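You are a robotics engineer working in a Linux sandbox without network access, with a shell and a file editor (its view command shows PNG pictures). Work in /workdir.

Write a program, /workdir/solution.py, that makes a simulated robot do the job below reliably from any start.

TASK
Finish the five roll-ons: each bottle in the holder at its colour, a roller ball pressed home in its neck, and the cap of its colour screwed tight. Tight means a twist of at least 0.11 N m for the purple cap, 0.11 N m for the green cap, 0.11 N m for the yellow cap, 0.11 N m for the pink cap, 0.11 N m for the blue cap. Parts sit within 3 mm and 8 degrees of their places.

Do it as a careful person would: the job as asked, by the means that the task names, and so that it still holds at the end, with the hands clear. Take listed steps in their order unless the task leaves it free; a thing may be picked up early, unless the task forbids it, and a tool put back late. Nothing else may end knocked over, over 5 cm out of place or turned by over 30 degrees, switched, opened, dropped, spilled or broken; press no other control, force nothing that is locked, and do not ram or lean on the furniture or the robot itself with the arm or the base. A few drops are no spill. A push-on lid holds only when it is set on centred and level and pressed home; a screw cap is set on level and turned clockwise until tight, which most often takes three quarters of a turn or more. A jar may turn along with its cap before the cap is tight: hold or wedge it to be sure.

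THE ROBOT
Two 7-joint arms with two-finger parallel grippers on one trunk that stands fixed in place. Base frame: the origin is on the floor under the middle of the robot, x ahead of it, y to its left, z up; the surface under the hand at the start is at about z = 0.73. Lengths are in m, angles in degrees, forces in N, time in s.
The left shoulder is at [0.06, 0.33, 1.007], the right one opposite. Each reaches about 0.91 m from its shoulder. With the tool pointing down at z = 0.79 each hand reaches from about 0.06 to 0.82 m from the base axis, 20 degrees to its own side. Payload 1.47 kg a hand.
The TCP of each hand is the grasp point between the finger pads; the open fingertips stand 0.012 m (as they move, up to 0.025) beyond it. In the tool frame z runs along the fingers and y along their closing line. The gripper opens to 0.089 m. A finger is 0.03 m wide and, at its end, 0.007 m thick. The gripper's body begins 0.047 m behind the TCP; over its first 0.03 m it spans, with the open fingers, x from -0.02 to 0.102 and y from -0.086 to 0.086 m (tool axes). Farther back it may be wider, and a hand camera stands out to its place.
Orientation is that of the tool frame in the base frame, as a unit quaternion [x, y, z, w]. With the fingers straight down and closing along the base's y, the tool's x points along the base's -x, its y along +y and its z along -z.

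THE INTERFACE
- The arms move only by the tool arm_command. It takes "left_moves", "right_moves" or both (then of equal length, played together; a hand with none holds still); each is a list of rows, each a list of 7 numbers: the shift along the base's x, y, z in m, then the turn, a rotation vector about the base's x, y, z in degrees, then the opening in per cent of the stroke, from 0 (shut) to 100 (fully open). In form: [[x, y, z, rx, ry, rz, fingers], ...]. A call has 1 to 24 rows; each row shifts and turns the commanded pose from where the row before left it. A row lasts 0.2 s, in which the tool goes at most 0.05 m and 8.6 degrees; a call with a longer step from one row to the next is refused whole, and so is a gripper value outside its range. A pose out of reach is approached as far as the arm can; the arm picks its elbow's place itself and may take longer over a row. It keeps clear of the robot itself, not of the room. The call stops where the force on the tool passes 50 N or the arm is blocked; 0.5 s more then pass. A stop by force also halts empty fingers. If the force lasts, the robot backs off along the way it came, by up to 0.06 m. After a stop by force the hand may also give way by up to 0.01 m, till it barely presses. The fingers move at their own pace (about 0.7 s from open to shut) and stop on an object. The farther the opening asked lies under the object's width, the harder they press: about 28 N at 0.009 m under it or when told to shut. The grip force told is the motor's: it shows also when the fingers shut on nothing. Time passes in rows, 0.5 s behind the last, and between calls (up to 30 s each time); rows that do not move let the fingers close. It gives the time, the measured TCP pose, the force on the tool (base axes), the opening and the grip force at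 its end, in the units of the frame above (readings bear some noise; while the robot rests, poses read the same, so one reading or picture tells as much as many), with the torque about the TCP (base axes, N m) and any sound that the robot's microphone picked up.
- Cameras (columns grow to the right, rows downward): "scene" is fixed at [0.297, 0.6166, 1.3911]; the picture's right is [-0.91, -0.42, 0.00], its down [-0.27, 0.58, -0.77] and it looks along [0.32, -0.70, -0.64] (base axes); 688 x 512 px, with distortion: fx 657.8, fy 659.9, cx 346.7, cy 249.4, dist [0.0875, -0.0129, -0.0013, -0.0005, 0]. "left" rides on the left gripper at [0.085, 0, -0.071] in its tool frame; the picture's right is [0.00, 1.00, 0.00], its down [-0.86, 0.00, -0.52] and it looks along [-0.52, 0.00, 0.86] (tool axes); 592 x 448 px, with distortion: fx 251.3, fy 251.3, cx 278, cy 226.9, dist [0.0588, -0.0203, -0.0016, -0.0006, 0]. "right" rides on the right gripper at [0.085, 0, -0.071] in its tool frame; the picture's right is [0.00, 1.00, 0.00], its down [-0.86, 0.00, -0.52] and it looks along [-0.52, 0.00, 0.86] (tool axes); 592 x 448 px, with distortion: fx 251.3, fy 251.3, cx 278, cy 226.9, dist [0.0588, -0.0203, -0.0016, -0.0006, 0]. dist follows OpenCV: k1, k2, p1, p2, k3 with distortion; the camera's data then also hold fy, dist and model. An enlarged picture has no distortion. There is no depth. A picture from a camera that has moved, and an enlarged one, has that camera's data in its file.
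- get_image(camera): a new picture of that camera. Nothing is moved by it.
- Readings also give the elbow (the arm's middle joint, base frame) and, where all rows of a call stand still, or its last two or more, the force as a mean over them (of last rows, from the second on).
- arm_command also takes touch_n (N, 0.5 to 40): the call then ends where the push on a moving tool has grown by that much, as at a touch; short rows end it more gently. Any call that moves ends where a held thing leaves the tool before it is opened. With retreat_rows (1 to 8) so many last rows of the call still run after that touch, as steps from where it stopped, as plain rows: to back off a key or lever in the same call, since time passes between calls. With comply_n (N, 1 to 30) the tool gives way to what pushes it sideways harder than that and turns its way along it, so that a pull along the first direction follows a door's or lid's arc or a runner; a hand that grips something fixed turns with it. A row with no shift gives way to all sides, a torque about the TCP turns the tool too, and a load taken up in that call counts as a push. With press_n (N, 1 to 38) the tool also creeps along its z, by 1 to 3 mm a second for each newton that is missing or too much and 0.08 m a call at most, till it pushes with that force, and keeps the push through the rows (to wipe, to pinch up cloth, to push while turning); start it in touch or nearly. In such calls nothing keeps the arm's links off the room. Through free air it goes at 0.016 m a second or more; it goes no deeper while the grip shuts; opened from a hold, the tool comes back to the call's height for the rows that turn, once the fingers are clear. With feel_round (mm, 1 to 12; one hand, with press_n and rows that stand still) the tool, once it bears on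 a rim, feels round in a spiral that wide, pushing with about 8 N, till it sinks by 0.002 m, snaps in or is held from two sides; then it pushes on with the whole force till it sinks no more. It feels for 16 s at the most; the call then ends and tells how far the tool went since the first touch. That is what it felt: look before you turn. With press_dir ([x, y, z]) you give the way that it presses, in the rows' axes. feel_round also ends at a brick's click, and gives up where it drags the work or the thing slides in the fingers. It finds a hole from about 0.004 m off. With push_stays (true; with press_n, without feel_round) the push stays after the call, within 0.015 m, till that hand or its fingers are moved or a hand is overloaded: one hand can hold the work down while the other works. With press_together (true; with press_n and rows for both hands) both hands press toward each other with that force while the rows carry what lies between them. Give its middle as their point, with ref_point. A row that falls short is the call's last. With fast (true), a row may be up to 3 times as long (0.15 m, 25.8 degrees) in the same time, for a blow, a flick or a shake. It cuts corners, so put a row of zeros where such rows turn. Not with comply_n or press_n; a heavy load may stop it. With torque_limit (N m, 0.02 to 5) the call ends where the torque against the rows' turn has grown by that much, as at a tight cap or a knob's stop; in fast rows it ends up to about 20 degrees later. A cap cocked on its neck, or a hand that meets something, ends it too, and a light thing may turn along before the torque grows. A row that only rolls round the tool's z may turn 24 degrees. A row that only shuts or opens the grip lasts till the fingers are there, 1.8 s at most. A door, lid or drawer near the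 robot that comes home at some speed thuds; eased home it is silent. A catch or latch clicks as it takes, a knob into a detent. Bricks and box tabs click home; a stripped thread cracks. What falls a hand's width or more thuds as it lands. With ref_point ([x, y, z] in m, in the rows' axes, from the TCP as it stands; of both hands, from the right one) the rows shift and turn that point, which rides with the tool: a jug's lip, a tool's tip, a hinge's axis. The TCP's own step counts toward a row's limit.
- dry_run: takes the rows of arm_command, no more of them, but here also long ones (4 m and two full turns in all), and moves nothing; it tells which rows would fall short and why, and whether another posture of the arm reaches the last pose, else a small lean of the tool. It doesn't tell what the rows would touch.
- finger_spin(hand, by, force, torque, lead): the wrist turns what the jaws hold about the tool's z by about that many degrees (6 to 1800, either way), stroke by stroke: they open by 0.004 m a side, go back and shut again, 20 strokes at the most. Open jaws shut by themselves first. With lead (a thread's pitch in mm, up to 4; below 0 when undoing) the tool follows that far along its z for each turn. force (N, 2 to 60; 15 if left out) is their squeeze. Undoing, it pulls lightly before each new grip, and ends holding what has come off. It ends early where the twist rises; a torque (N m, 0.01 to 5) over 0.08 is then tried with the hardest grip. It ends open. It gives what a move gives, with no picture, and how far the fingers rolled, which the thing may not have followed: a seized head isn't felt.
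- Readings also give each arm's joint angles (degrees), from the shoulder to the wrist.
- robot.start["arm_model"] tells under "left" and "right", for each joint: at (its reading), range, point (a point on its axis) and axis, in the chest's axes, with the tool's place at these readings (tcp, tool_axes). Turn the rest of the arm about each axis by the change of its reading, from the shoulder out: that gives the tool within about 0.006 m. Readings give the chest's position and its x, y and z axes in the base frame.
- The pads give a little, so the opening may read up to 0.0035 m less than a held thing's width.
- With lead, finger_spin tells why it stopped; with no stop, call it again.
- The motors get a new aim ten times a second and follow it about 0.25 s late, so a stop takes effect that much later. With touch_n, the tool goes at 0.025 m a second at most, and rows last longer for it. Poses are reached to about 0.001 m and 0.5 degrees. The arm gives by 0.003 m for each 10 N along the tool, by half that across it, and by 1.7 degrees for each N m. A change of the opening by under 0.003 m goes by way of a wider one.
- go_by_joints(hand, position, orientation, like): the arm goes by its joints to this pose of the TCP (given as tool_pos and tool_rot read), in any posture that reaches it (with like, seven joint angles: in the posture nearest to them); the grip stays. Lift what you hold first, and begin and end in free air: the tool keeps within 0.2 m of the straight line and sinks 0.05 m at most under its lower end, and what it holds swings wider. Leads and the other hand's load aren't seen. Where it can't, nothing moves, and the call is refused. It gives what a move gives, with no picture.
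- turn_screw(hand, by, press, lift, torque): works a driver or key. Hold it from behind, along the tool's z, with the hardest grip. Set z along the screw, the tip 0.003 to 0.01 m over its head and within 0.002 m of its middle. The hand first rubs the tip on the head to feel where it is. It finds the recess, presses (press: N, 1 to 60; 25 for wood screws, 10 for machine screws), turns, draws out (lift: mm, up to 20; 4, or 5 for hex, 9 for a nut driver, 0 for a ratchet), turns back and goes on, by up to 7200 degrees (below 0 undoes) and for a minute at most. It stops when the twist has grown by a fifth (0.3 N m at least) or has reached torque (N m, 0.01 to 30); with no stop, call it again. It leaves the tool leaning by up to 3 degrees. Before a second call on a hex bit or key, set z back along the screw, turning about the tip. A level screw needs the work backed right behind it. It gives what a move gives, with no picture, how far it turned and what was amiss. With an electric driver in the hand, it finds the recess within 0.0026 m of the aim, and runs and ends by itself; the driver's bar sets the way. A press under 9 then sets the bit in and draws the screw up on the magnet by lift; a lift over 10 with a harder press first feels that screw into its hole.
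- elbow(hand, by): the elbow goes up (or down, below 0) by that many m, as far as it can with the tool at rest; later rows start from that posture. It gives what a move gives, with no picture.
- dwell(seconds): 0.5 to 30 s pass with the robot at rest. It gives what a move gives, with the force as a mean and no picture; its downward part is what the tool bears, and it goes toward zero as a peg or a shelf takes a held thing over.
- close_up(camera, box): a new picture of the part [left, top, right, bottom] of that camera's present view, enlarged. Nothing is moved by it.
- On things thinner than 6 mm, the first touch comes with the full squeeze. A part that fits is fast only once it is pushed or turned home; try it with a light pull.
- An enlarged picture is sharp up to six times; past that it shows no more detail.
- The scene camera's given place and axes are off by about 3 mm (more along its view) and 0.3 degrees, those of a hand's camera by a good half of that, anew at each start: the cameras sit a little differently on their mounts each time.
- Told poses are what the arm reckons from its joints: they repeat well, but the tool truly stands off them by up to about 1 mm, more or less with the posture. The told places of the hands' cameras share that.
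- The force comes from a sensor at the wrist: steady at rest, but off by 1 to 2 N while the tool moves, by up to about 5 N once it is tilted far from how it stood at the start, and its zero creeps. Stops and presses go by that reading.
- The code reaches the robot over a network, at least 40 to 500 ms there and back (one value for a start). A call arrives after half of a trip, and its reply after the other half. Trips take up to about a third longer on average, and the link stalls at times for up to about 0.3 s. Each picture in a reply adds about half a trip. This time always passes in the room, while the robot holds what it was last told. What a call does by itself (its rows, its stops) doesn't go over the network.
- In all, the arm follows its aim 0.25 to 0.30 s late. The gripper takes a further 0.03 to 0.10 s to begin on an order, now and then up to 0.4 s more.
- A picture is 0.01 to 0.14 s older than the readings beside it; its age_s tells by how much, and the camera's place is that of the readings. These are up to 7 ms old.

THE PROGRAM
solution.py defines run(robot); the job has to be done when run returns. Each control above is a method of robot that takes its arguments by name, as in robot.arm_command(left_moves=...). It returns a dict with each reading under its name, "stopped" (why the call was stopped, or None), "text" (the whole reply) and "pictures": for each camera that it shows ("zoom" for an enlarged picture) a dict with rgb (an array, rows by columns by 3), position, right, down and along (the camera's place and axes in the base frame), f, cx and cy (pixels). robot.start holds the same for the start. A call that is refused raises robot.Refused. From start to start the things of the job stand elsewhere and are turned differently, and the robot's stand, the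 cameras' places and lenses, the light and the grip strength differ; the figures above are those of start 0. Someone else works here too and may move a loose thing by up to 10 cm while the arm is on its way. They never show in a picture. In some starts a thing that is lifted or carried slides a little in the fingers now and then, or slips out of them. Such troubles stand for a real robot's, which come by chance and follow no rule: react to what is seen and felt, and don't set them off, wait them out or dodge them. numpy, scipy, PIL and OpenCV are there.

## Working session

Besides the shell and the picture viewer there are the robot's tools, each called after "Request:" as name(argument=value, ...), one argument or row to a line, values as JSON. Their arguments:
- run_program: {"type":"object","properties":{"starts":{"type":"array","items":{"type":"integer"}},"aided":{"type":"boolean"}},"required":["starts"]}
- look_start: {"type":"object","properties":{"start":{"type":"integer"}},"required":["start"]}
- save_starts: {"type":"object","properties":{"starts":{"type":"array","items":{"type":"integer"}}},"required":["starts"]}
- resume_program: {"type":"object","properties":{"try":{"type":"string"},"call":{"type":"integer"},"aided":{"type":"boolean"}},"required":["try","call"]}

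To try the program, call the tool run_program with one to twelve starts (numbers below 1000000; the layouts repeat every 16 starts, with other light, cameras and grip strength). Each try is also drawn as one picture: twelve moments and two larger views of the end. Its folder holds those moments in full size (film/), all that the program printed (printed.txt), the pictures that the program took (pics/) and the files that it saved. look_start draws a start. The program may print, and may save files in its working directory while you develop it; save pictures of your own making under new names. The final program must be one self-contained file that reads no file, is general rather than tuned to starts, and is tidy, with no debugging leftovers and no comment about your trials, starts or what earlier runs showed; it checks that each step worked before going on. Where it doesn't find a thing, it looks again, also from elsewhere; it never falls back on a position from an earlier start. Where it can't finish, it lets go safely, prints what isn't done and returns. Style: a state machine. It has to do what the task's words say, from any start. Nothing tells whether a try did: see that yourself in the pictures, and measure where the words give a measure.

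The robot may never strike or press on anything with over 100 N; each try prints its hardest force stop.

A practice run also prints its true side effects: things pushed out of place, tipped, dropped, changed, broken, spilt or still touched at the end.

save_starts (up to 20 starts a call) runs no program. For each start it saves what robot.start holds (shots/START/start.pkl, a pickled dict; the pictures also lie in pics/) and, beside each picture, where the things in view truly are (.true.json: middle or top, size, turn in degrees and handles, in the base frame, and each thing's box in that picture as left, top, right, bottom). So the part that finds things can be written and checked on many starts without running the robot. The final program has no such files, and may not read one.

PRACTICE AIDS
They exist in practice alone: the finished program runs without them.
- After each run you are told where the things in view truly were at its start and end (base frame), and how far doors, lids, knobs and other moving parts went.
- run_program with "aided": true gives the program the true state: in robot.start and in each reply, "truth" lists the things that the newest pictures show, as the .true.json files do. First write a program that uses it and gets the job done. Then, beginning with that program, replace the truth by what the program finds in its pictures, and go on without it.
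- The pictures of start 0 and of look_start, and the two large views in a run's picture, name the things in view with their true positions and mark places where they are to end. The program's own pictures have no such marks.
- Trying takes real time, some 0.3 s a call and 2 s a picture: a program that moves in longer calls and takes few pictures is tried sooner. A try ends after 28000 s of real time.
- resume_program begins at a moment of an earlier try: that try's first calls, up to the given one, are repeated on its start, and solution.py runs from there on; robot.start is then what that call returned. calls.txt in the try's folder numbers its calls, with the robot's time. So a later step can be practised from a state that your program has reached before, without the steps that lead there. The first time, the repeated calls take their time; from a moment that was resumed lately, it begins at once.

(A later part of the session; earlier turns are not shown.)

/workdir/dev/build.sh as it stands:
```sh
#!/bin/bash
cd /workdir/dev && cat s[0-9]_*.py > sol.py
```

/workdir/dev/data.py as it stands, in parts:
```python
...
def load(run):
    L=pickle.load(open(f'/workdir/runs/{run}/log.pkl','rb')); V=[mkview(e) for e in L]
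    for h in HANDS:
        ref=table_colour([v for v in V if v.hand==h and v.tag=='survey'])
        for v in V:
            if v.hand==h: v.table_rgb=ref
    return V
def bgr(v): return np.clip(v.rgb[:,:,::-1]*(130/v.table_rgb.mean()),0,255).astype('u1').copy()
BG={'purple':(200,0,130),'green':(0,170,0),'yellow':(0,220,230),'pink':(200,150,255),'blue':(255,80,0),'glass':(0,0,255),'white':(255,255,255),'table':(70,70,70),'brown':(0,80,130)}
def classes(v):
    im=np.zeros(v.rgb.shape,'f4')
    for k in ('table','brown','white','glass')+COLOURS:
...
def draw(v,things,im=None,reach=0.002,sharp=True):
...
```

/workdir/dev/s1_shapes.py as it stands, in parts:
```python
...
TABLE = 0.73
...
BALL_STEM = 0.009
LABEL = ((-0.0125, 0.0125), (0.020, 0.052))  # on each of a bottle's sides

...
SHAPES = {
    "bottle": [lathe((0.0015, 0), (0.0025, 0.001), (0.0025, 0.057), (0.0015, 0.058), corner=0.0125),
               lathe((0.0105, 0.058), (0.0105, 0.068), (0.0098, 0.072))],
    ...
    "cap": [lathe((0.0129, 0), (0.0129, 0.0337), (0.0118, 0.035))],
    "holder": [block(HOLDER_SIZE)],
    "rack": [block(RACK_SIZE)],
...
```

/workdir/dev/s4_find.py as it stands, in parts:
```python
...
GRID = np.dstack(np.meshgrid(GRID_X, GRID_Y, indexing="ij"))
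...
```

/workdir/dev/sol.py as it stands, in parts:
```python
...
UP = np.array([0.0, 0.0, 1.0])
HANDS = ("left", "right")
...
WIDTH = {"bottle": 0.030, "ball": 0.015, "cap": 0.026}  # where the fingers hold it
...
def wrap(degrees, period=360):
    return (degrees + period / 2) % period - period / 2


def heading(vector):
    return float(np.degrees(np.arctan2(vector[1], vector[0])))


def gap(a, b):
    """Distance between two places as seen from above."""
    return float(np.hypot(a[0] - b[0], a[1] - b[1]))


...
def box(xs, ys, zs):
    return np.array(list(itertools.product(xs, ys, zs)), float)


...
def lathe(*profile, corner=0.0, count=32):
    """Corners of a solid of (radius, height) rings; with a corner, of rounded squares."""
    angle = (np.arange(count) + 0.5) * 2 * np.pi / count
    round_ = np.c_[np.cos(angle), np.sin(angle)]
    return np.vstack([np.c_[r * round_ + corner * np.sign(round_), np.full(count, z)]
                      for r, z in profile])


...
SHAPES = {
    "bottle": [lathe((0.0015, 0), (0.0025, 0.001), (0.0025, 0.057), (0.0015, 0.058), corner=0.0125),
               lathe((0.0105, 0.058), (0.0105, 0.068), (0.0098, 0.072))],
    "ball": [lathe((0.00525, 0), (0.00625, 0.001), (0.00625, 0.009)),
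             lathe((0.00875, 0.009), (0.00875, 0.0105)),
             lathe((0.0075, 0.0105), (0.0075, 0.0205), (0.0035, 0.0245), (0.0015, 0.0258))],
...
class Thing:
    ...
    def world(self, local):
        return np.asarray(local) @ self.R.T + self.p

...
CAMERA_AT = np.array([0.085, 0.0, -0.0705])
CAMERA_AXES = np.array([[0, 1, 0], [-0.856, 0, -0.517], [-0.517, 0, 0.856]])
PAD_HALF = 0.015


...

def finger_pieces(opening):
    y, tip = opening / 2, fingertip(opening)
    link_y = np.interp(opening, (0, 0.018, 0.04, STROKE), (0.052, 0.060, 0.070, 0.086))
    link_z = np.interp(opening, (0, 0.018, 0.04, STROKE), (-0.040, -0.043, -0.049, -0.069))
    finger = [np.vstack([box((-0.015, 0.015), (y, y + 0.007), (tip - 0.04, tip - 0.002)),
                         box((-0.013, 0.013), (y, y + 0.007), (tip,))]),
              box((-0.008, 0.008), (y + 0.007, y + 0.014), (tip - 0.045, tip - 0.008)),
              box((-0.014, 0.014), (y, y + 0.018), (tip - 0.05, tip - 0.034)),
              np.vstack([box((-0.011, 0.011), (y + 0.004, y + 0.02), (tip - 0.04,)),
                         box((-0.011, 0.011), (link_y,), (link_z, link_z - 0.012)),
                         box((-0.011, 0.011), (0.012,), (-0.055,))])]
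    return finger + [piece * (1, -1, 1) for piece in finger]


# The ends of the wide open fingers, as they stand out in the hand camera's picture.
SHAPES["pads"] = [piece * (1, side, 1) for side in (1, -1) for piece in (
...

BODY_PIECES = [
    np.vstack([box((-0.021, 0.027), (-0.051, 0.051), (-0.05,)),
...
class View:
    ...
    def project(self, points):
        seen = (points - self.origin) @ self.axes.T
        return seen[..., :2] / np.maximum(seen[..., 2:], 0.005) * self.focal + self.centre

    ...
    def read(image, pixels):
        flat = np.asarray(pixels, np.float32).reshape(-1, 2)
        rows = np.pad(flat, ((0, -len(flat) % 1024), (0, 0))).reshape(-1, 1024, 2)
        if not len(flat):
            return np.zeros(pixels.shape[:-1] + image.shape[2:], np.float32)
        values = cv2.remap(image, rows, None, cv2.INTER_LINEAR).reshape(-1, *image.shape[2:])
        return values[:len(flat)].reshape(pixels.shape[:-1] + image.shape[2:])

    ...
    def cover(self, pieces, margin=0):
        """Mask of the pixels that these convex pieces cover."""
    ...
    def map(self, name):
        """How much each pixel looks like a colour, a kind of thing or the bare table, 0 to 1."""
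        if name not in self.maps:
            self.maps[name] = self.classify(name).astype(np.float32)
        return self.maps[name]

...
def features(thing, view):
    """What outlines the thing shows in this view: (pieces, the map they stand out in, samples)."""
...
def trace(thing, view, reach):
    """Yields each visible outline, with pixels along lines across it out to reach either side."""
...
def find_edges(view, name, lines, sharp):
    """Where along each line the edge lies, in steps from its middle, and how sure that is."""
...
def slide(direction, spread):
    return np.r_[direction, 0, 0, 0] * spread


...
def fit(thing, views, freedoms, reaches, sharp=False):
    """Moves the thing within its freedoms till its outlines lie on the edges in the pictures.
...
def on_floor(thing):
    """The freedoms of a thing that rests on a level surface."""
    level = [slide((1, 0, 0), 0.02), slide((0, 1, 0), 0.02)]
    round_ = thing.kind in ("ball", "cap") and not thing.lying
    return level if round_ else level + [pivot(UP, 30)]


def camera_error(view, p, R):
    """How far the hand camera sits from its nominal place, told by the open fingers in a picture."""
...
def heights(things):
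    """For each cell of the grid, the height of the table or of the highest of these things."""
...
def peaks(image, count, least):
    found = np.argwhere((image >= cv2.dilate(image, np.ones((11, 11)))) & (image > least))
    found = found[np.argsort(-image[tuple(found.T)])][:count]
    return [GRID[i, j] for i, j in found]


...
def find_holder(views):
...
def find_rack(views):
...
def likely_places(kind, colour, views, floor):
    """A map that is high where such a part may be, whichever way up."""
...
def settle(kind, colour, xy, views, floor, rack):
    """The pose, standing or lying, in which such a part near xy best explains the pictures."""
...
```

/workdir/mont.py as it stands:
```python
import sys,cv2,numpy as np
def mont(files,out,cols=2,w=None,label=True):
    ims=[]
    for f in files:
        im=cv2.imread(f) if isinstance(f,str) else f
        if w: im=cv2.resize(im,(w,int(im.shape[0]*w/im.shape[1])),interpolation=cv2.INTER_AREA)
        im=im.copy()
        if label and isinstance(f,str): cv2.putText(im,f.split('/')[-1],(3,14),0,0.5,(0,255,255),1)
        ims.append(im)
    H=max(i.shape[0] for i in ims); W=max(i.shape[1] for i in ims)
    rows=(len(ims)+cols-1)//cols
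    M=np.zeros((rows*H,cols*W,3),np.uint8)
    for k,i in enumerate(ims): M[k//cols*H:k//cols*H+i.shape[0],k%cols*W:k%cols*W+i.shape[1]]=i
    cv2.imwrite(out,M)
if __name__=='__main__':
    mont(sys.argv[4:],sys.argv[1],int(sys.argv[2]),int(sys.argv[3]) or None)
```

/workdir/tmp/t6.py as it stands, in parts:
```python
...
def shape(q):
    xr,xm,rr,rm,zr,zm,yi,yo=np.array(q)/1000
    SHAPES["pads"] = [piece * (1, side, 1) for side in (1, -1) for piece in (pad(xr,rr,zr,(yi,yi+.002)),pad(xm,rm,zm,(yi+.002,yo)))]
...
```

View /workdir/tmp/a.png

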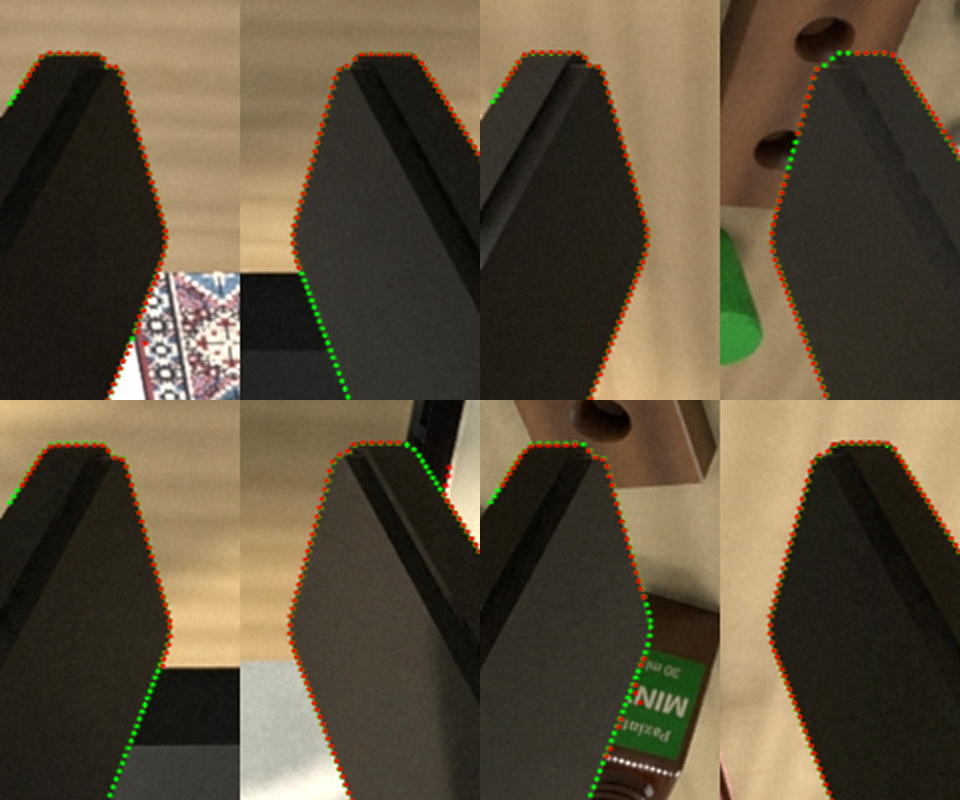

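```bash
cd /workdir && python3 - <<'E'
s=open('dev/s1_shapes.py').read()
a=s.index('# The ends of the wide open'); b=s.index('BODY_PIECES = [')
s=s[:a]+'''# Rubber and metal of the wide open fingers' ends, as they stand out in the hand camera's picture.
SHAPES["pads"] = [piece * (1, side, 1) for side in (1, -1) for piece in (
    pad(0.0146, 0.0028, (0.0445, 0.0465), 0.0110), pad(0.016, 0.0042, (0.0465, 0.0514), 0.0124))]

'''+s[b:]
s=s.replace('''def finger_pieces(opening):''','''def pad(half, corner, ys, tip):
    """A finger's end: a plate with two rounded corners."""
    angle = np.radians(np.arange(0, 91, 22.5))
    rim = [(half, tip - 0.04), *zip(half - corner * (1 - np.cos(angle)), tip - corner * (1 - np.sin(angle)))]
    return np.vstack([box((-x, x), ys, (z,)) for x, z in rim])


def finger_pieces(opening):''')
s=s.replace('''    finger = [np.vstack([box((-0.015, 0.015), (y, y + 0.007), (tip - 0.04, tip - 0.002)),
                         box((-0.013, 0.013), (y, y + 0.007), (tip,))]),
''','''    finger = [pad(0.016, 0.0042, (y, y + 0.007), tip),
''')
s=s.replace('PAD_HALF = 0.015\n','')
open('dev/s1_shapes.py','w').write(s)
s=open('dev/data.py').read()
s=s.replace('''            if v.hand==h: v.table_rgb=ref
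''','''            if v.hand==h: v.table_rgb=ref
        f=[v for v in V if v.hand==h and v.tag=='fingers'][0]; f.clear[:]=1; p=f.e['pose'][0]; R=f.axes.T@CAMERA_AXES; f.origin=p+R@CAMERA_AT
        c,_=camera_error(f,p,R)
        for v in V:
            if v.hand==h: v.origin=v.e['pose'][0]+v.axes.T@CAMERA_AXES@(CAMERA_AT+c)
''')
open('dev/data.py','w').write(s)
E
dev/build.sh
cat > tmp/t7.py <<'E'
import sys,time; sys.path.insert(0,'/workdir/dev')
from data import *
ims=[]
for s in (0,1,4,6,10,11):
    V=load(f'008_start{s}'); S=[v for v in V if v.tag=='survey']; T=V[0].e['truth']
    H=find_holder(S); K=find_rack(S); floor=heights([H,K]); out=[]
    M=likely_places('ball',None,S,floor)
    for xy in peaks(M,9,0.08):
        th=settle('ball',None,xy,S,floor,K); d=min(gap(t['centre'],th.middle) for t in T if 'ball' in t['name'])*1000
        out.append(f"{th.score:.2f}{'L' if th.lying else ''}"+(f"({d:.1f})" if d<10 else '[%.2f %.2f]'%tuple(xy)))
    print(s,*out); out=[]
    for v in V:
        if v.tag.startswith('near'):
            n=v.tag.split(); kind=n[2]; col=None if kind=='ball' else n[1]
            tt=min([t for t in T if t['name']==v.tag[5:]],key=lambda t:np.hypot(*(v.project(np.array(t['centre']))-(296,225))))
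            th=settle(kind,col,np.array(tt['centre'][:2])+(0.003,-0.002),[v],floor,K); a=th.score
            th=fit(th,[v],on_floor(th),(0.0015,0.001),True)
            t2=fit(th,[v],on_floor(th)+[slide(UP,0.01)],(0.001,0.001,0.001),True)
            out.append(f"{kind}{'L' if th.lying else ''}{'!' if tt['tilt']>20 else ''} {th.score:.2f} {((th.middle-tt['centre'])[:2]*1000).round(1)} dz{(t2.p[2]-th.p[2])*1000:.1f}"+(' y%.1f'%wrap(heading(th.R[:,0])-tt['yaw'],90) if kind=='bottle' else ''))
            if s in(1,10,11) and (kind=='ball' or len(ims)%6<3): ims.append(draw(v,[th],reach=0.001)[60:390,130:460])
    print('   ',' | '.join(out))
mont(ims[:20],'tmp/a.png',5)
E
python3 tmp/t7.py
```

```text
0 0.93(1.5) 0.89(1.0) 0.88L(2.4) 0.85(0.9) 0.85(1.5) 0.61L[0.67 0.42] 0.62L[0.84 0.64] 0.59L[0.73 0.42] 0.37L[0.77 0.65]
    ballL! 0.38 [-0.6 -0.6] dz-9.7 | ball 0.93 [ 0.5 -0.5] dz1.4 | bottle 0.55 [-1.2 -0.2] dz-4.6 y0.4 | bottle 0.63 [-1.3 -0.3] dz-4.2 y0.0 | bottle 0.69 [-0.4  0.2] dz-4.1 y-0.2 | ball 0.96 [ 0.4 -1.4] dz0.9 | ball 1.00 [-0.7  0. ] dz-0.1 | cap 0.88 [-0.8 -0.2] dz-1.3 | cap 1.00 [ 0.6 -0.8] dz-2.0 | cap 0.97 [-0.  -1.1] dz-1.4
1 0.80(0.9) 0.78(0.1) 0.74(2.3) 0.73(1.1) 0.59L[0.68 0.47] 0.75(1.7) 0.61L[0.20 -0.43] 0.52[0.62 0.47] 0.62L[0.20 0.43]
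    ballL! 0.81 [-0.1 -1.6] dz-0.1 | ball 0.91 [-0.1 -0.5] dz0.7 | bottle 0.55 [ 0.4 -1.1] dz-5.1 y1.5 | bottle 0.43 [ 2.2 -1.5] dz-0.9 y0.1 | bottle 0.66 [-0.4 -0.8] dz-3.4 y0.0 | ball 0.99 [-0.7  0.7] dz0.2 | ball 0.97 [-0.9  0.3] dz-0.7 | cap 0.90 [0.7 0.9] dz-1.3 | cap 1.00 [-0.3  1.1] dz-0.3 | cap 0.94 [-0.5  0.4] dz-0.9
4 0.88(1.0) 0.72(0.3) 0.78(0.2) 0.76(0.4) 0.72(2.3) 0.57L[0.69 0.36] 0.52[0.63 0.36] 0.37L[0.72 0.63] 0.40[0.72 0.59]
    ball 0.80 [-0.8 -0.5] dz1.9 | ball 0.85 [ 0.1 -1. ] dz2.3 | bottle 0.64 [-0.6 -0.6] dz-3.4 y-0.3 | bottle 0.53 [-0.4 -2. ] dz-3.1 y-0.3 | bottle 0.61 [-1.1 -1.6] dz-2.7 y0.7 | ball 0.95 [-0.3  0.2] dz1.1 | ball 0.95 [-0.1 -0.8] dz-0.2 | cap 0.79 [-0.2  0.2] dz-0.4 | cap 1.00 [0.6 0.1] dz-0.8 | cap 0.88 [0.1 0.5] dz-0.2
6 0.79(0.5) 0.82(0.4) 0.77(2.7) 0.84(1.9) 0.52L[0.79 0.42] 0.35L[0.76 0.64] 0.40[0.82 0.64] 0.52L[0.73 0.42] 0.24L[0.82 0.61]
    ball 0.84 [-0.4 -0.2] dz-0.5 | bottle 0.64 [-0.7 -0.8] dz-4.2 y0.2 | bottle 0.67 [-0.  -0.3] dz-4.2 y-0.3 | bottle 0.61 [ 0.4 -0.6] dz-4.9 y-0.1 | ball 0.99 [-1.9  0.9] dz1.2 | ball 0.94 [-1.4  0.4] dz-1.2 | cap 0.75 [ 0.1 -0.3] dz-1.8 | cap 1.00 [-1.6 -0.3] dz-1.3 | cap 0.93 [-0.6  0.1] dz-1.6
10 0.89(0.8) 0.86(1.3) 0.81(1.9) 0.75L[0.20 0.43] 0.90(0.7) 0.58L[0.69 0.36] 0.56[0.63 0.36] 0.68L(1.9) 0.34L[0.72 0.63]
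    ballL! 0.79 [ 0.1 -0.1] dz0.0 | ball 0.81 [ 0.  -0.2] dz0.9 | bottle 0.69 [-0.9  1.1] dz-4.9 y0.9 | bottle 0.38 [0.6 0.1] dz-7.6 y0.5 | bottle 0.61 [0.7 0.5] dz-4.5 y-0.3 | ball 0.91 [-1.   0.9] dz-0.0 | ball 0.91 [-0.7  0.1] dz-0.3 | cap 0.97 [-0.8  0.8] dz-2.1 | cap 1.00 [-0.2  0.1] dz-2.0 | cap 0.90 [0.3 0.1] dz-1.5
11 0.91(1.4) 0.88(1.0) 0.86(0.4) 0.82(1.7) 0.90L(1.1) 0.70L[0.69 0.57] 0.61[0.62 0.57] 0.65[0.20 0.43] 0.40L[0.20 0.48]
    ball 0.82 [0.1 0.3] dz-0.1 | ball 0.85 [0.3 0.8] dz-0.4 | bottle 0.76 [-0.1 -0.6] dz-4.5 y0.6 | bottle 0.69 [-0.5 -0.1] dz-4.2 y0.0 | bottle 0.63 [-0.4 -0. ] dz-4.3 y-0.5 | ballL! 0.83 [-0.  -0.1] dz-0.6 | ball 0.92 [-0.3 -0.5] dz-0.4 | cap 0.92 [-0.   0.3] dz-1.5 | cap 1.00 [0.1 0.3] dz-1.3 | cap 0.92 [ 0.1 -0.6] dz-1.3
```

View /workdir/tmp/a.png

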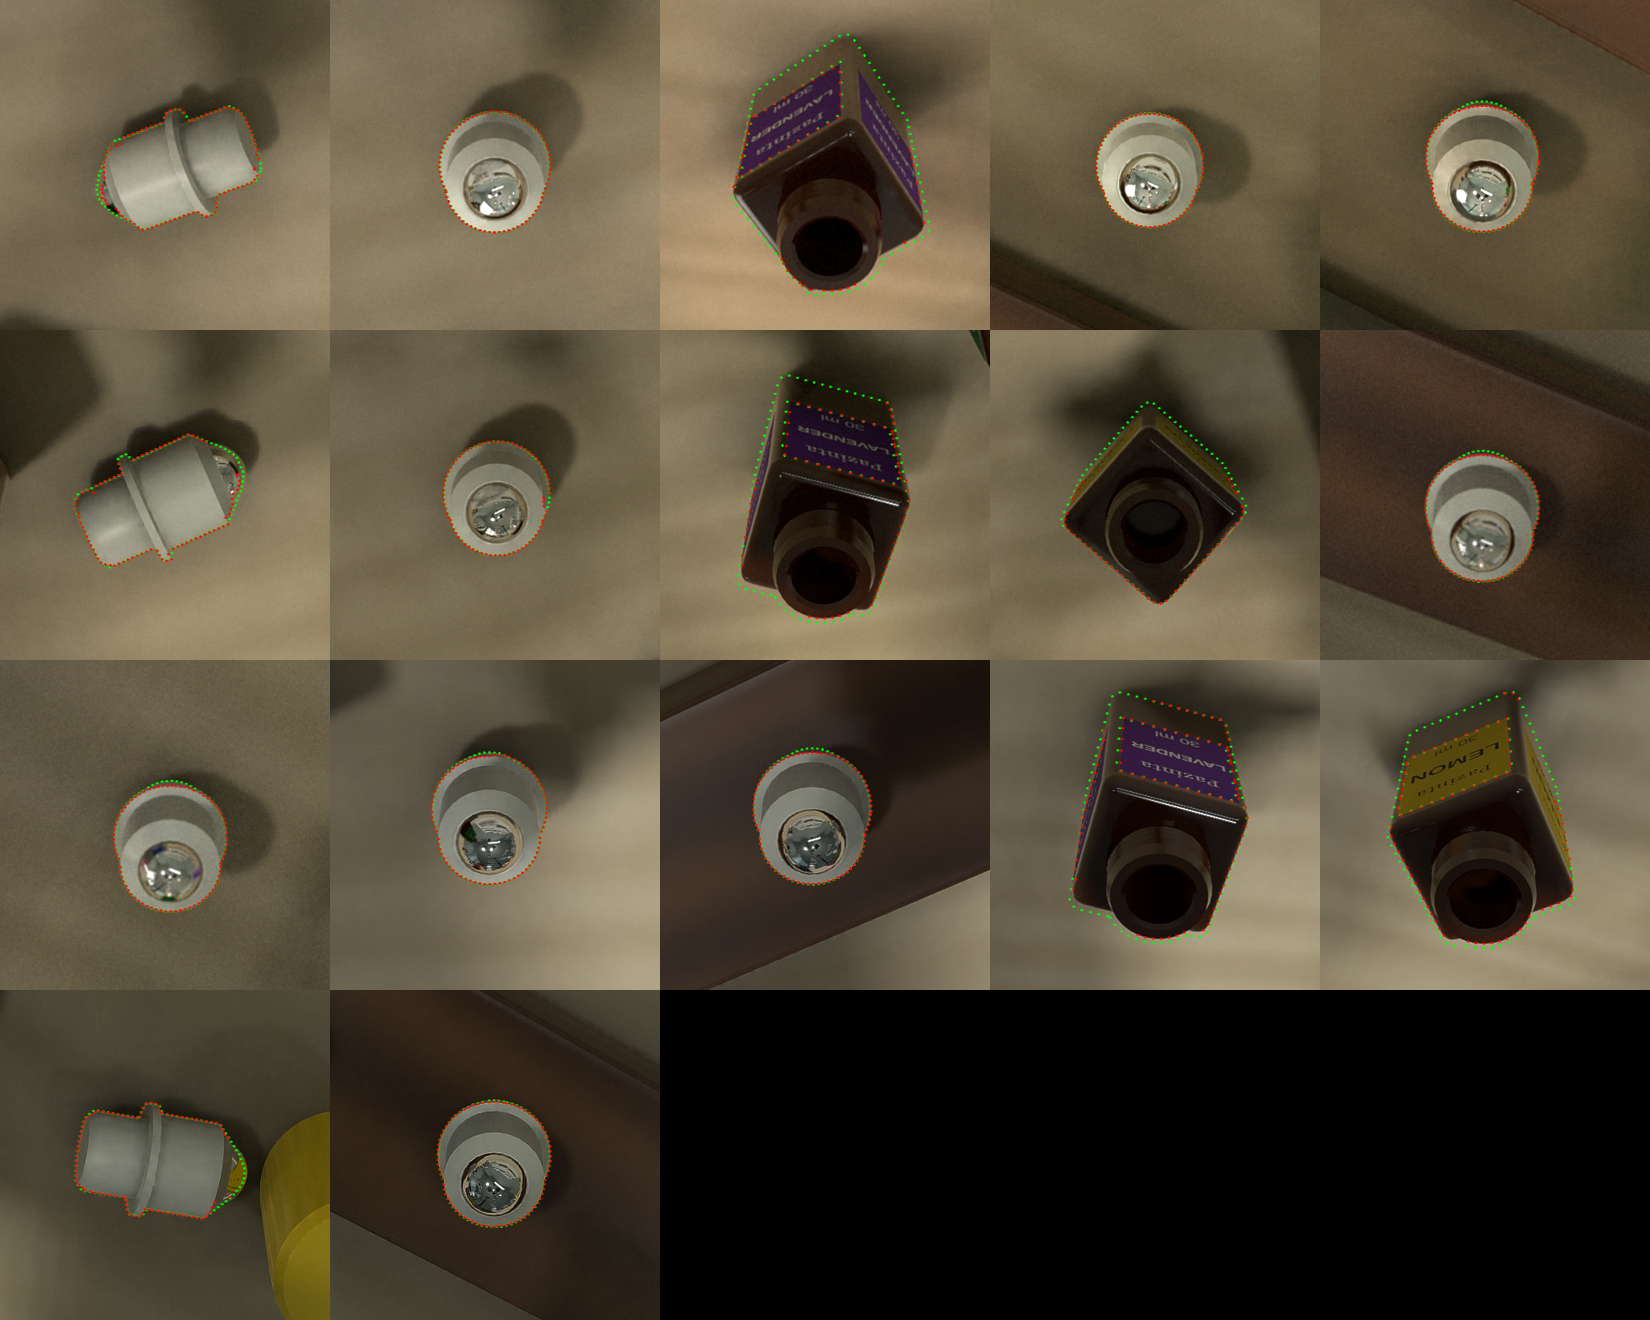

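```bash
cd /workdir && cat > tmp/t8.py <<'E'
import sys,time; sys.path.insert(0,'/workdir/dev')
from data import *
import sol
from scipy.optimize import least_squares
items={'bottle':[],'cap':[],'ball':[]}
for s in (0,1,4,6,10,11):
    V=load(f'008_start{s}'); S=[v for v in V if v.tag=='survey']; T=V[0].e['truth']; K=find_rack(S); floor=heights([K])
    for v in V:
        if v.tag.startswith('near'):
            n=v.tag.split(); kind=n[2]; col=None if kind=='ball' else n[1]
            tt=min([t for t in T if t['name']==v.tag[5:]],key=lambda t:np.hypot(*(v.project(np.array(t['centre']))-(296,225))))
            th=settle(kind,col,np.array(tt['centre'][:2]),[v],floor,K)
            if th.score>0.45: items[kind].append([v,th])
def shp(kind,q):
    q=np.array(q)/1000
    if kind=='bottle':
        hw,rc,zs,e,rn,rt,lw,l0,l1=q
        SHAPES[kind]=[lathe((rc-e,0),(rc,e),(rc,zs-e),(rc-e,zs),corner=hw-rc),lathe((rn,zs),(rn,0.068),(rt,0.072))]; sol.LABEL=((-lw,lw),(l0,l1)); sol.WIDTH['bottle']=2*hw
    if kind=='cap':
        r,rt,zt=q; SHAPES[kind]=[lathe((r,0),(r,zt),(rt,0.035))]
    if kind=='ball':
        r0,rs,rf,z0,z1,rb,zb,zz=q
        SHAPES[kind]=[lathe((r0,zz),(rs,0.001+zz),(rs,z0)),lathe((rf,z0),(rf,z1)),lathe((rb,z1),(rb,zb),(0.0035,0.0245),(0.0015,0.0258))]
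for kind,q in (('bottle',[15,2.5,58,1,10.5,9.8,12.5,20,52]),('cap',[12.9,11.8,33.7]),('ball',[5.25,6.25,8.75,9,10.5,7.5,20.5,0.2])):
  q=np.array(q,float)
  for it in range(6):
    shp(kind,q); E=[]; dz=[]
    for item in items[kind]:
        v,th=item; th=item[1]=fit(th,[v],on_floor(th),(0.0012,0.001),True); P=[]
        dz.append((fit(th,[v],on_floor(th)+[slide(UP,0.01)],(0.001,0.001),True).p[2]-th.p[2])*1000)
        for name,_,nor,step,lines,_ in trace(th,v,0.001):
            o,u=find_edges(v,name,lines,True); P.append((lines[:,10]+nor*(step*o)[:,None])[u>(.1 if kind=='bottle' else .5)])
        E.append((v,th,P))
    def res(q):
        shp(kind,q); r=[]
        for v,th,P in E:
          for (pieces,_,_),pts in zip(features(th,v),P):
            d=[]
            for pc in pieces:
                h=cv2.convexHull(v.project(th.world(pc)).astype('f4'))[:,0].astype(float); e=np.roll(h,-1,0)-h; n=e[:,::-1]*(1,-1)/np.hypot(*e.T)[:,None]
                d.append((pts@n.T-(h*n).sum(1)).max(1))
            r.append(np.min(d,0))
        return np.concatenate(r+[(q-q0)*0.5])
    q0=q.copy(); r=least_squares(res,q,loss='cauchy',f_scale=.7,diff_step=1e-2,max_nfev=8); q=r.x
  print(kind,q.round(2),np.median(abs(r.fun)).round(2),np.mean(dz).round(2),np.std(dz).round(2))
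E
time python3 tmp/t8.py
```

```text
bottle [14.9   3.25 55.99  1.   10.35  8.79 12.43 19.75 52.26] 0.32 -0.06 0.51
cap [12.94 11.78 32.9 ] 0.26 -0.11 0.53
ball [ 5.23  6.2   8.83  9.33 10.14  7.56 20.14  0.29] 0.18 0.01 0.71
real	0m12.564s
user	0m14.184s
sys	0m1.493s
```

```bash
cd /workdir && python3 - <<'E'
s=open('dev/s1_shapes.py').read()
a=s.index('    "bottle": [lathe('); b=s.index('    "holder": [block')
s=s[:a]+'''    "bottle": [lathe((0.0022, 0), (0.0032, 0.001), (0.0032, 0.0552), (0.0022, 0.0562), corner=0.0117),
               lathe((0.0103, 0.0562), (0.0103, 0.068), (0.009, 0.072))],
    "ball": [lathe((0.0052, 0), (0.0062, 0.0012), (0.0062, 0.0092)),
             lathe((0.0088, 0.0092), (0.0088, 0.0102)),
             lathe((0.00755, 0.0102), (0.00755, 0.0202), (0.0035, 0.0245), (0.0015, 0.0258))],
    "cap": [lathe((0.01295, 0), (0.01295, 0.033), (0.0118, 0.035))],
'''+s[b:]
s=s.replace('LABEL = ((-0.0125, 0.0125), (0.020, 0.052))','LABEL = ((-0.0124, 0.0124), (0.0198, 0.0522))')
open('dev/s1_shapes.py','w').write(s)
E
cat >> dev/s4_find.py <<'E'


def strangers(views, things):
    """Heights of whatever else stands about: space that no picture shows to be empty."""
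    coarse = GRID[::2, ::2]
    free_above = []
    for view in views:
        level = np.where(cv2.erode(view.map("table"), np.ones((2, 2))) > 0.6, TABLE, 9).astype(np.float32)
        for thing in things:
            level[view.cover(thing.pieces, 4) & (level > 1)] = TABLE
        free_above.append(np.where(view.clear > 0.9, level, 9))
    result = np.full(coarse.shape[:2], TABLE, np.float32)
    solid = np.ones(coarse.shape[:2], bool)
    for z in TABLE + np.arange(0.004, 0.28, 0.008):
        points = np.c_[coarse[solid], np.full(solid.sum(), z)]
        free = np.zeros(len(points), bool)
        for view, level in zip(views, free_above):
            pixels = view.project(points)
            free |= (view.read(view.clear, pixels) > 0.9) & (view.read(level, pixels) < z)
        solid[solid] = ~free
        result[solid] = z + 0.004
    return cv2.resize(result, GRID.shape[1::-1], interpolation=cv2.INTER_NEAREST)
E
dev/build.sh; cat >> dev/data.py <<'E'
def showmap(Hh):
    im=cv2.applyColorMap((np.sqrt(np.clip((Hh-TABLE)/0.28,0,1))*255).astype('u1'),cv2.COLORMAP_TURBO)[::-1,::-1]
    return np.ascontiguousarray(im)
E
cat > tmp/t9.py <<'E'
import sys,time; sys.path.insert(0,'/workdir/dev')
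from data import *
ims=[]
for s in (0,1,4,6,10,11):
    V=load(f'008_start{s}'); S=[v for v in V if v.tag=='survey']; T=V[0].e['truth']
    H=find_holder(S); K=find_rack(S); floor=heights([H,K]); P=[]
    for t in T[1:]:
        n=t['name'].split(); P.append(settle(n[1],None if n[1]=='ball' else n[0],np.array(t['centre'][:2]),S,floor,K))
    t0=time.time(); F=strangers(S,P+[H,K]); print(time.time()-t0)
    ims.append(showmap(np.maximum(F,heights(P+[H,K]))))
mont(ims,'tmp/a.png',3)
E
python3 tmp/t9.py
```

```text
0.5310976505279541
0.4469006061553955
0.42229795455932617
0.4755685329437256
0.40587449073791504
0.4507310390472412
```

View /workdir/tmp/a.png

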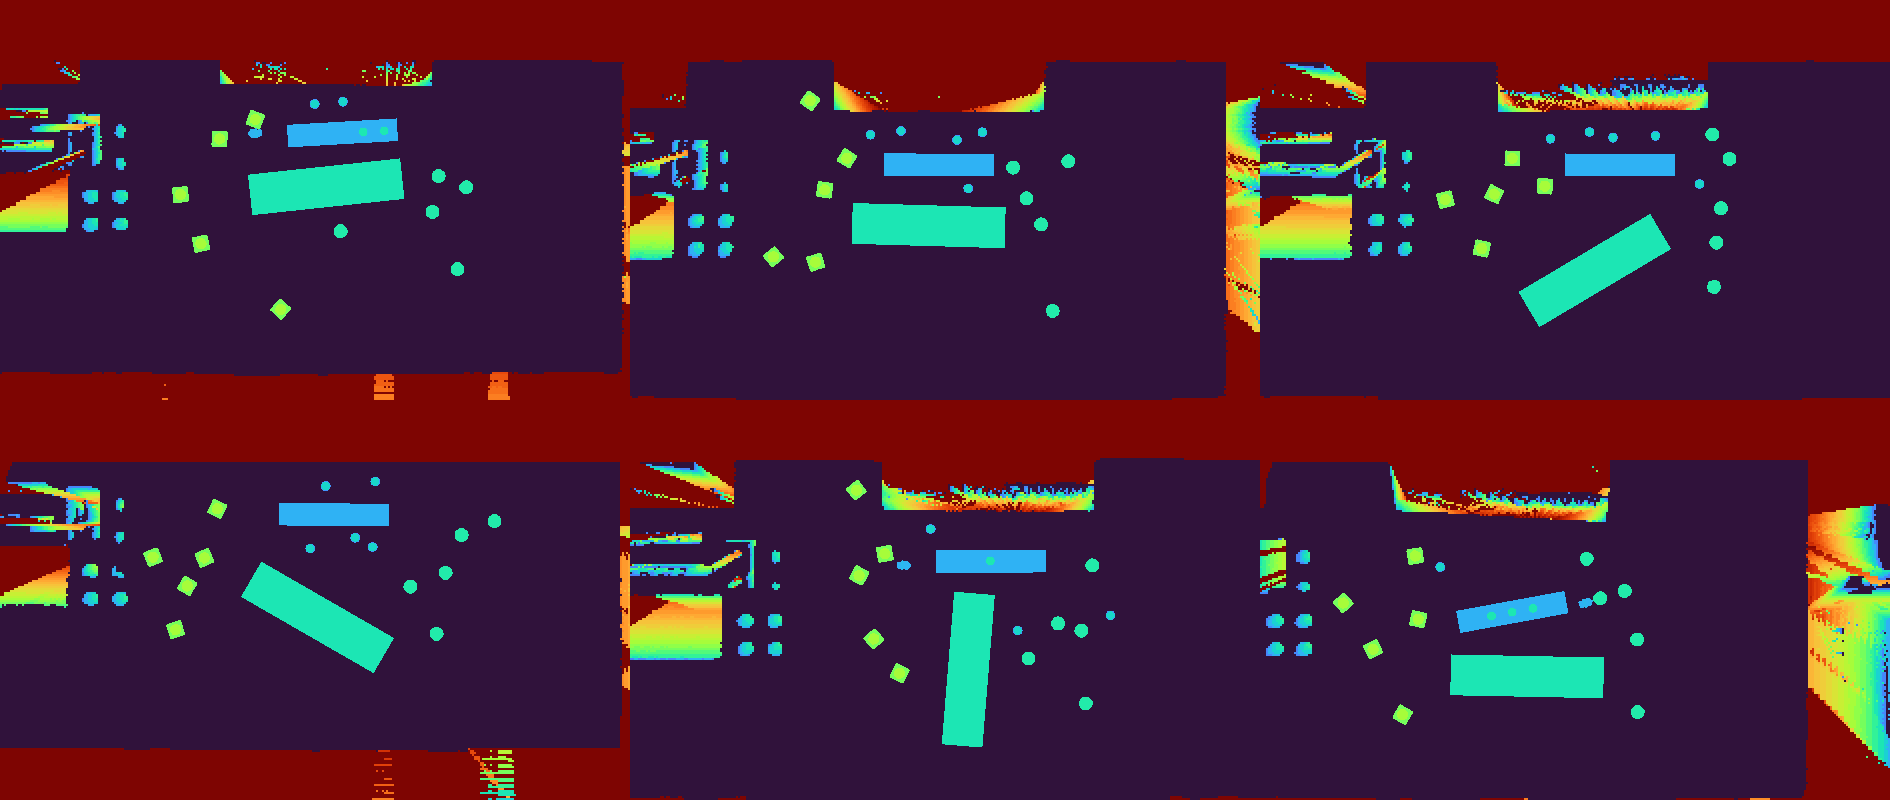

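```bash
cd /workdir && df -h . | tail -1; grep -h -o "stopped[^|]\{0,420\}" runs/00[5-7]_start0/printed.txt | sort | uniq | cut -c1-450 | head -8; python3 - <<'E'
import pickle,numpy as np,sys
sys.path.insert(0,'dev')
from data import *
for s in (0,5,11):
    st=pickle.load(open(f'shots/{s}/start.pkl','rb')); print(st['chest position'],st['chest axes'][0])
print([k for k in st]); m=st['arm_model']; print(type(m['left']), str(m['left'])[:100]); 
for h in HANDS:
  j=m[h]['joints'] if isinstance(m[h],dict) and 'joints' in m[h] else m[h]
  print([q['range'] for q in j])
L=pickle.load(open('runs/006_start0/log.pkl','rb'))
print({e[2]['stopped'] for e in L})
V=[v for v in load('008_start10') if v.tag=='survey']; v=V[1]
cv2.imwrite('tmp/a.png',cv2.resize(bgr(v)[:130,400:],None,fx=4,fy=4))
E
```

```text
/dev/vda        252G  1.8G   80G   3% /
stopped in row 3 (right hand): the force on the tool changed [42.5, 40.1, -23.6, 78.5, 16.3, 64.5, 17.0] F [-0.6, -2.9, 2.6] w 0.0252 28.0 t 77.2 []
stopped in row 5 (right hand): the force on the tool changed [51.3, 29.4, -25.6, 108.2, 11.3, 26.1, 11.5] F [-0.3, 0.2, -1.0] w 0.0148 28.0 t 38.6 []
stopped in row 7 (right hand): the force on the tool changed [42.5, 42.4, -23.1, 80.2, 17.8, 62.7, 15.9] F [0.7, 0.2, 0.2] w 0.0252 27.9 t 73.7 []
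stopped in row 9 (left hand): the force on the tool changed  [42.4, 56.0, -15.8, 60.9, 14.4, 64.9, 33.1] F [-0.2, 0.0, 0.4] w 0.03 27.8 t 16.2 []
stopped: the grip shut on nothing
[0.0001, 0.0, 1.0072] [1.0, 0.0004, 0.0]
[0.0, 0.0, 1.0072] [1.0, 0.0004, 0.0]
[-0.0001, -0.0001, 1.007] [1.0, 0.0004, 0.0]
['stopped', 'text', 't', 'left_tool_pos', 'left_tool_rot', 'left_force', 'left_wrist_torque', 'left_grip_width', 'left_grip_force', 'left_joint angles', 'left_elbow', 'right_tool_pos', 'right_tool_rot', 'right_force', 'right_wrist_torque', 'right_grip_width', 'right_grip_force', 'right_joint angles', 'right_elbow', 'chest position', 'chest axes', 'pictures', 'arm_model']
<class 'dict'> {'at': [53.48, -30.85, -41.68, 126.84, -20.4, 77.97, -159.43], 'range': [[-175.0, 175.0], [-116.0, 1Traceback (most recent call last):
  File "<stdin>", line 9, in <module>
TypeError: string indices must be integers, not 'str'
```

View /workdir/tmp/a.png

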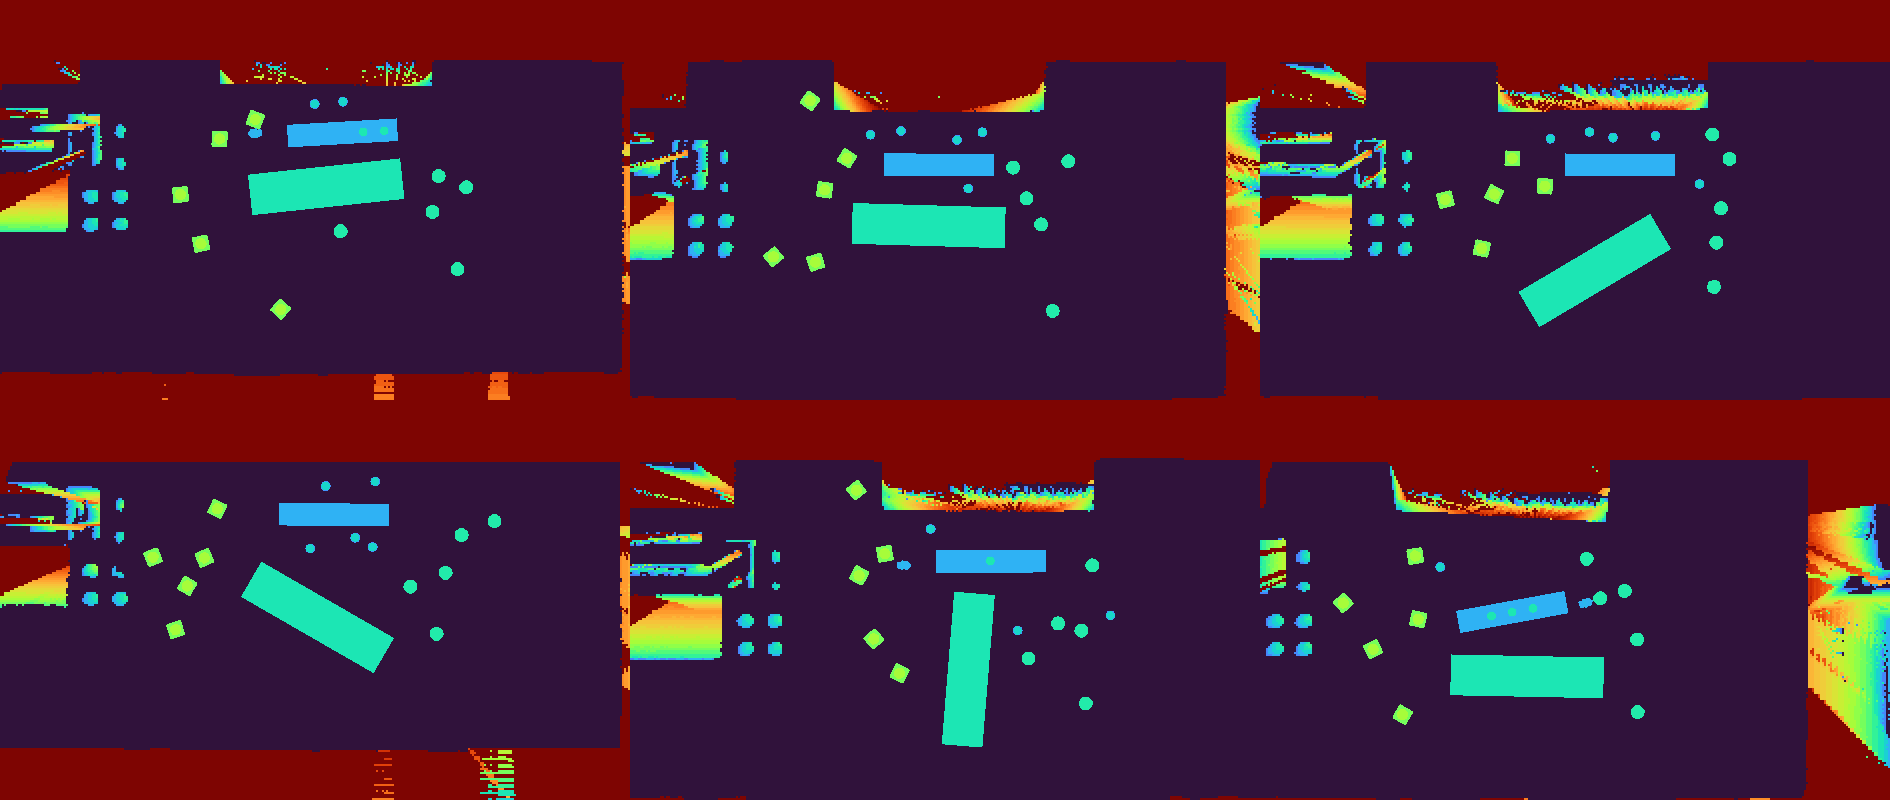

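```bash
cd /workdir && ls dev && python3 - <<'E'
import pickle,numpy as np,sys
sys.path.insert(0,'dev')
from data import *
st=pickle.load(open('shots/0/start.pkl','rb')); m=st['arm_model']
for h in HANDS: print(m[h]['range'])
print({e[2]['stopped'] for r in ('005','006','007') for e in pickle.load(open(f'runs/{r}_start0/log.pkl','rb'))})
V=[v for v in load('008_start10') if v.tag=='survey']; v=V[1]
cv2.imwrite('tmp/c.png',cv2.resize(bgr(v)[:130,400:],None,fx=4,fy=4))
E
```

```text
build.sh
data.py
s1_shapes.py
s2_view.py
s3_fit.py
s4_find.py
sol.py
[[-175.0, 175.0], [-116.0, 118.0], [-175.0, 175.0], [-3.0, 181.0], [-175.0, 175.0], [-95.0, 178.0], [-175.0, 175.0]]
[[-175.0, 175.0], [-116.0, 118.0], [-175.0, 175.0], [-3.0, 181.0], [-175.0, 175.0], [-95.0, 178.0], [-175.0, 175.0]]
{None, "stopped in row 7 (right hand): the force on the tool changed by as much as was asked; the commanded pose now lies on the row's line, as far along as the tool got", "stopped in row 3 (right hand): the force on the tool changed by as much as was asked; the commanded pose now lies on the row's line, as far along as the tool got", 'the twist at the wrist rose to the torque asked for', 'the grip shut on nothing'}
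```

View /workdir/tmp/c.png

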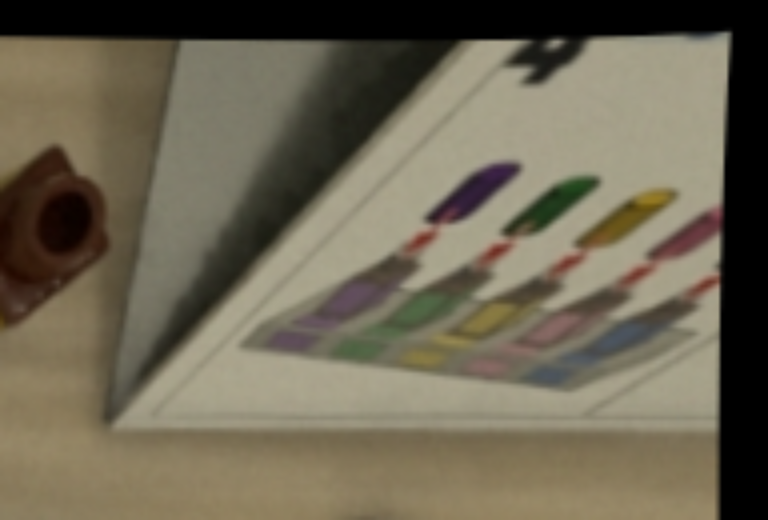

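```bash
cd /workdir && python3 - <<'E'
import sys; sys.path.insert(0,'dev')
from data import *
v=[v for v in load('008_start10') if v.tag=='survey'][1]
def ray(u,w): return np.r_[(np.array([u/4+400,w/4])-v.centre)/v.focal,1]@v.axes
def tab(u,w): d=ray(u,w); return v.origin+d*(TABLE-v.origin[2])/d[2]
c=tab(110,428); b=tab(178,42); e=(b-c)/np.linalg.norm(b-c); n=np.cross(e,UP); d=ray(465,42); t=v.origin+d*((c-v.origin)@n)/(d@n)
print(c.round(3),b.round(3),t.round(3),np.degrees(np.arctan2((t-c)@e,t[2]-TABLE)))
E
```

```text
[0.778 0.147 0.73 ] [0.877 0.15  0.73 ] [0.84  0.149 0.836] 30.23298937890029
```

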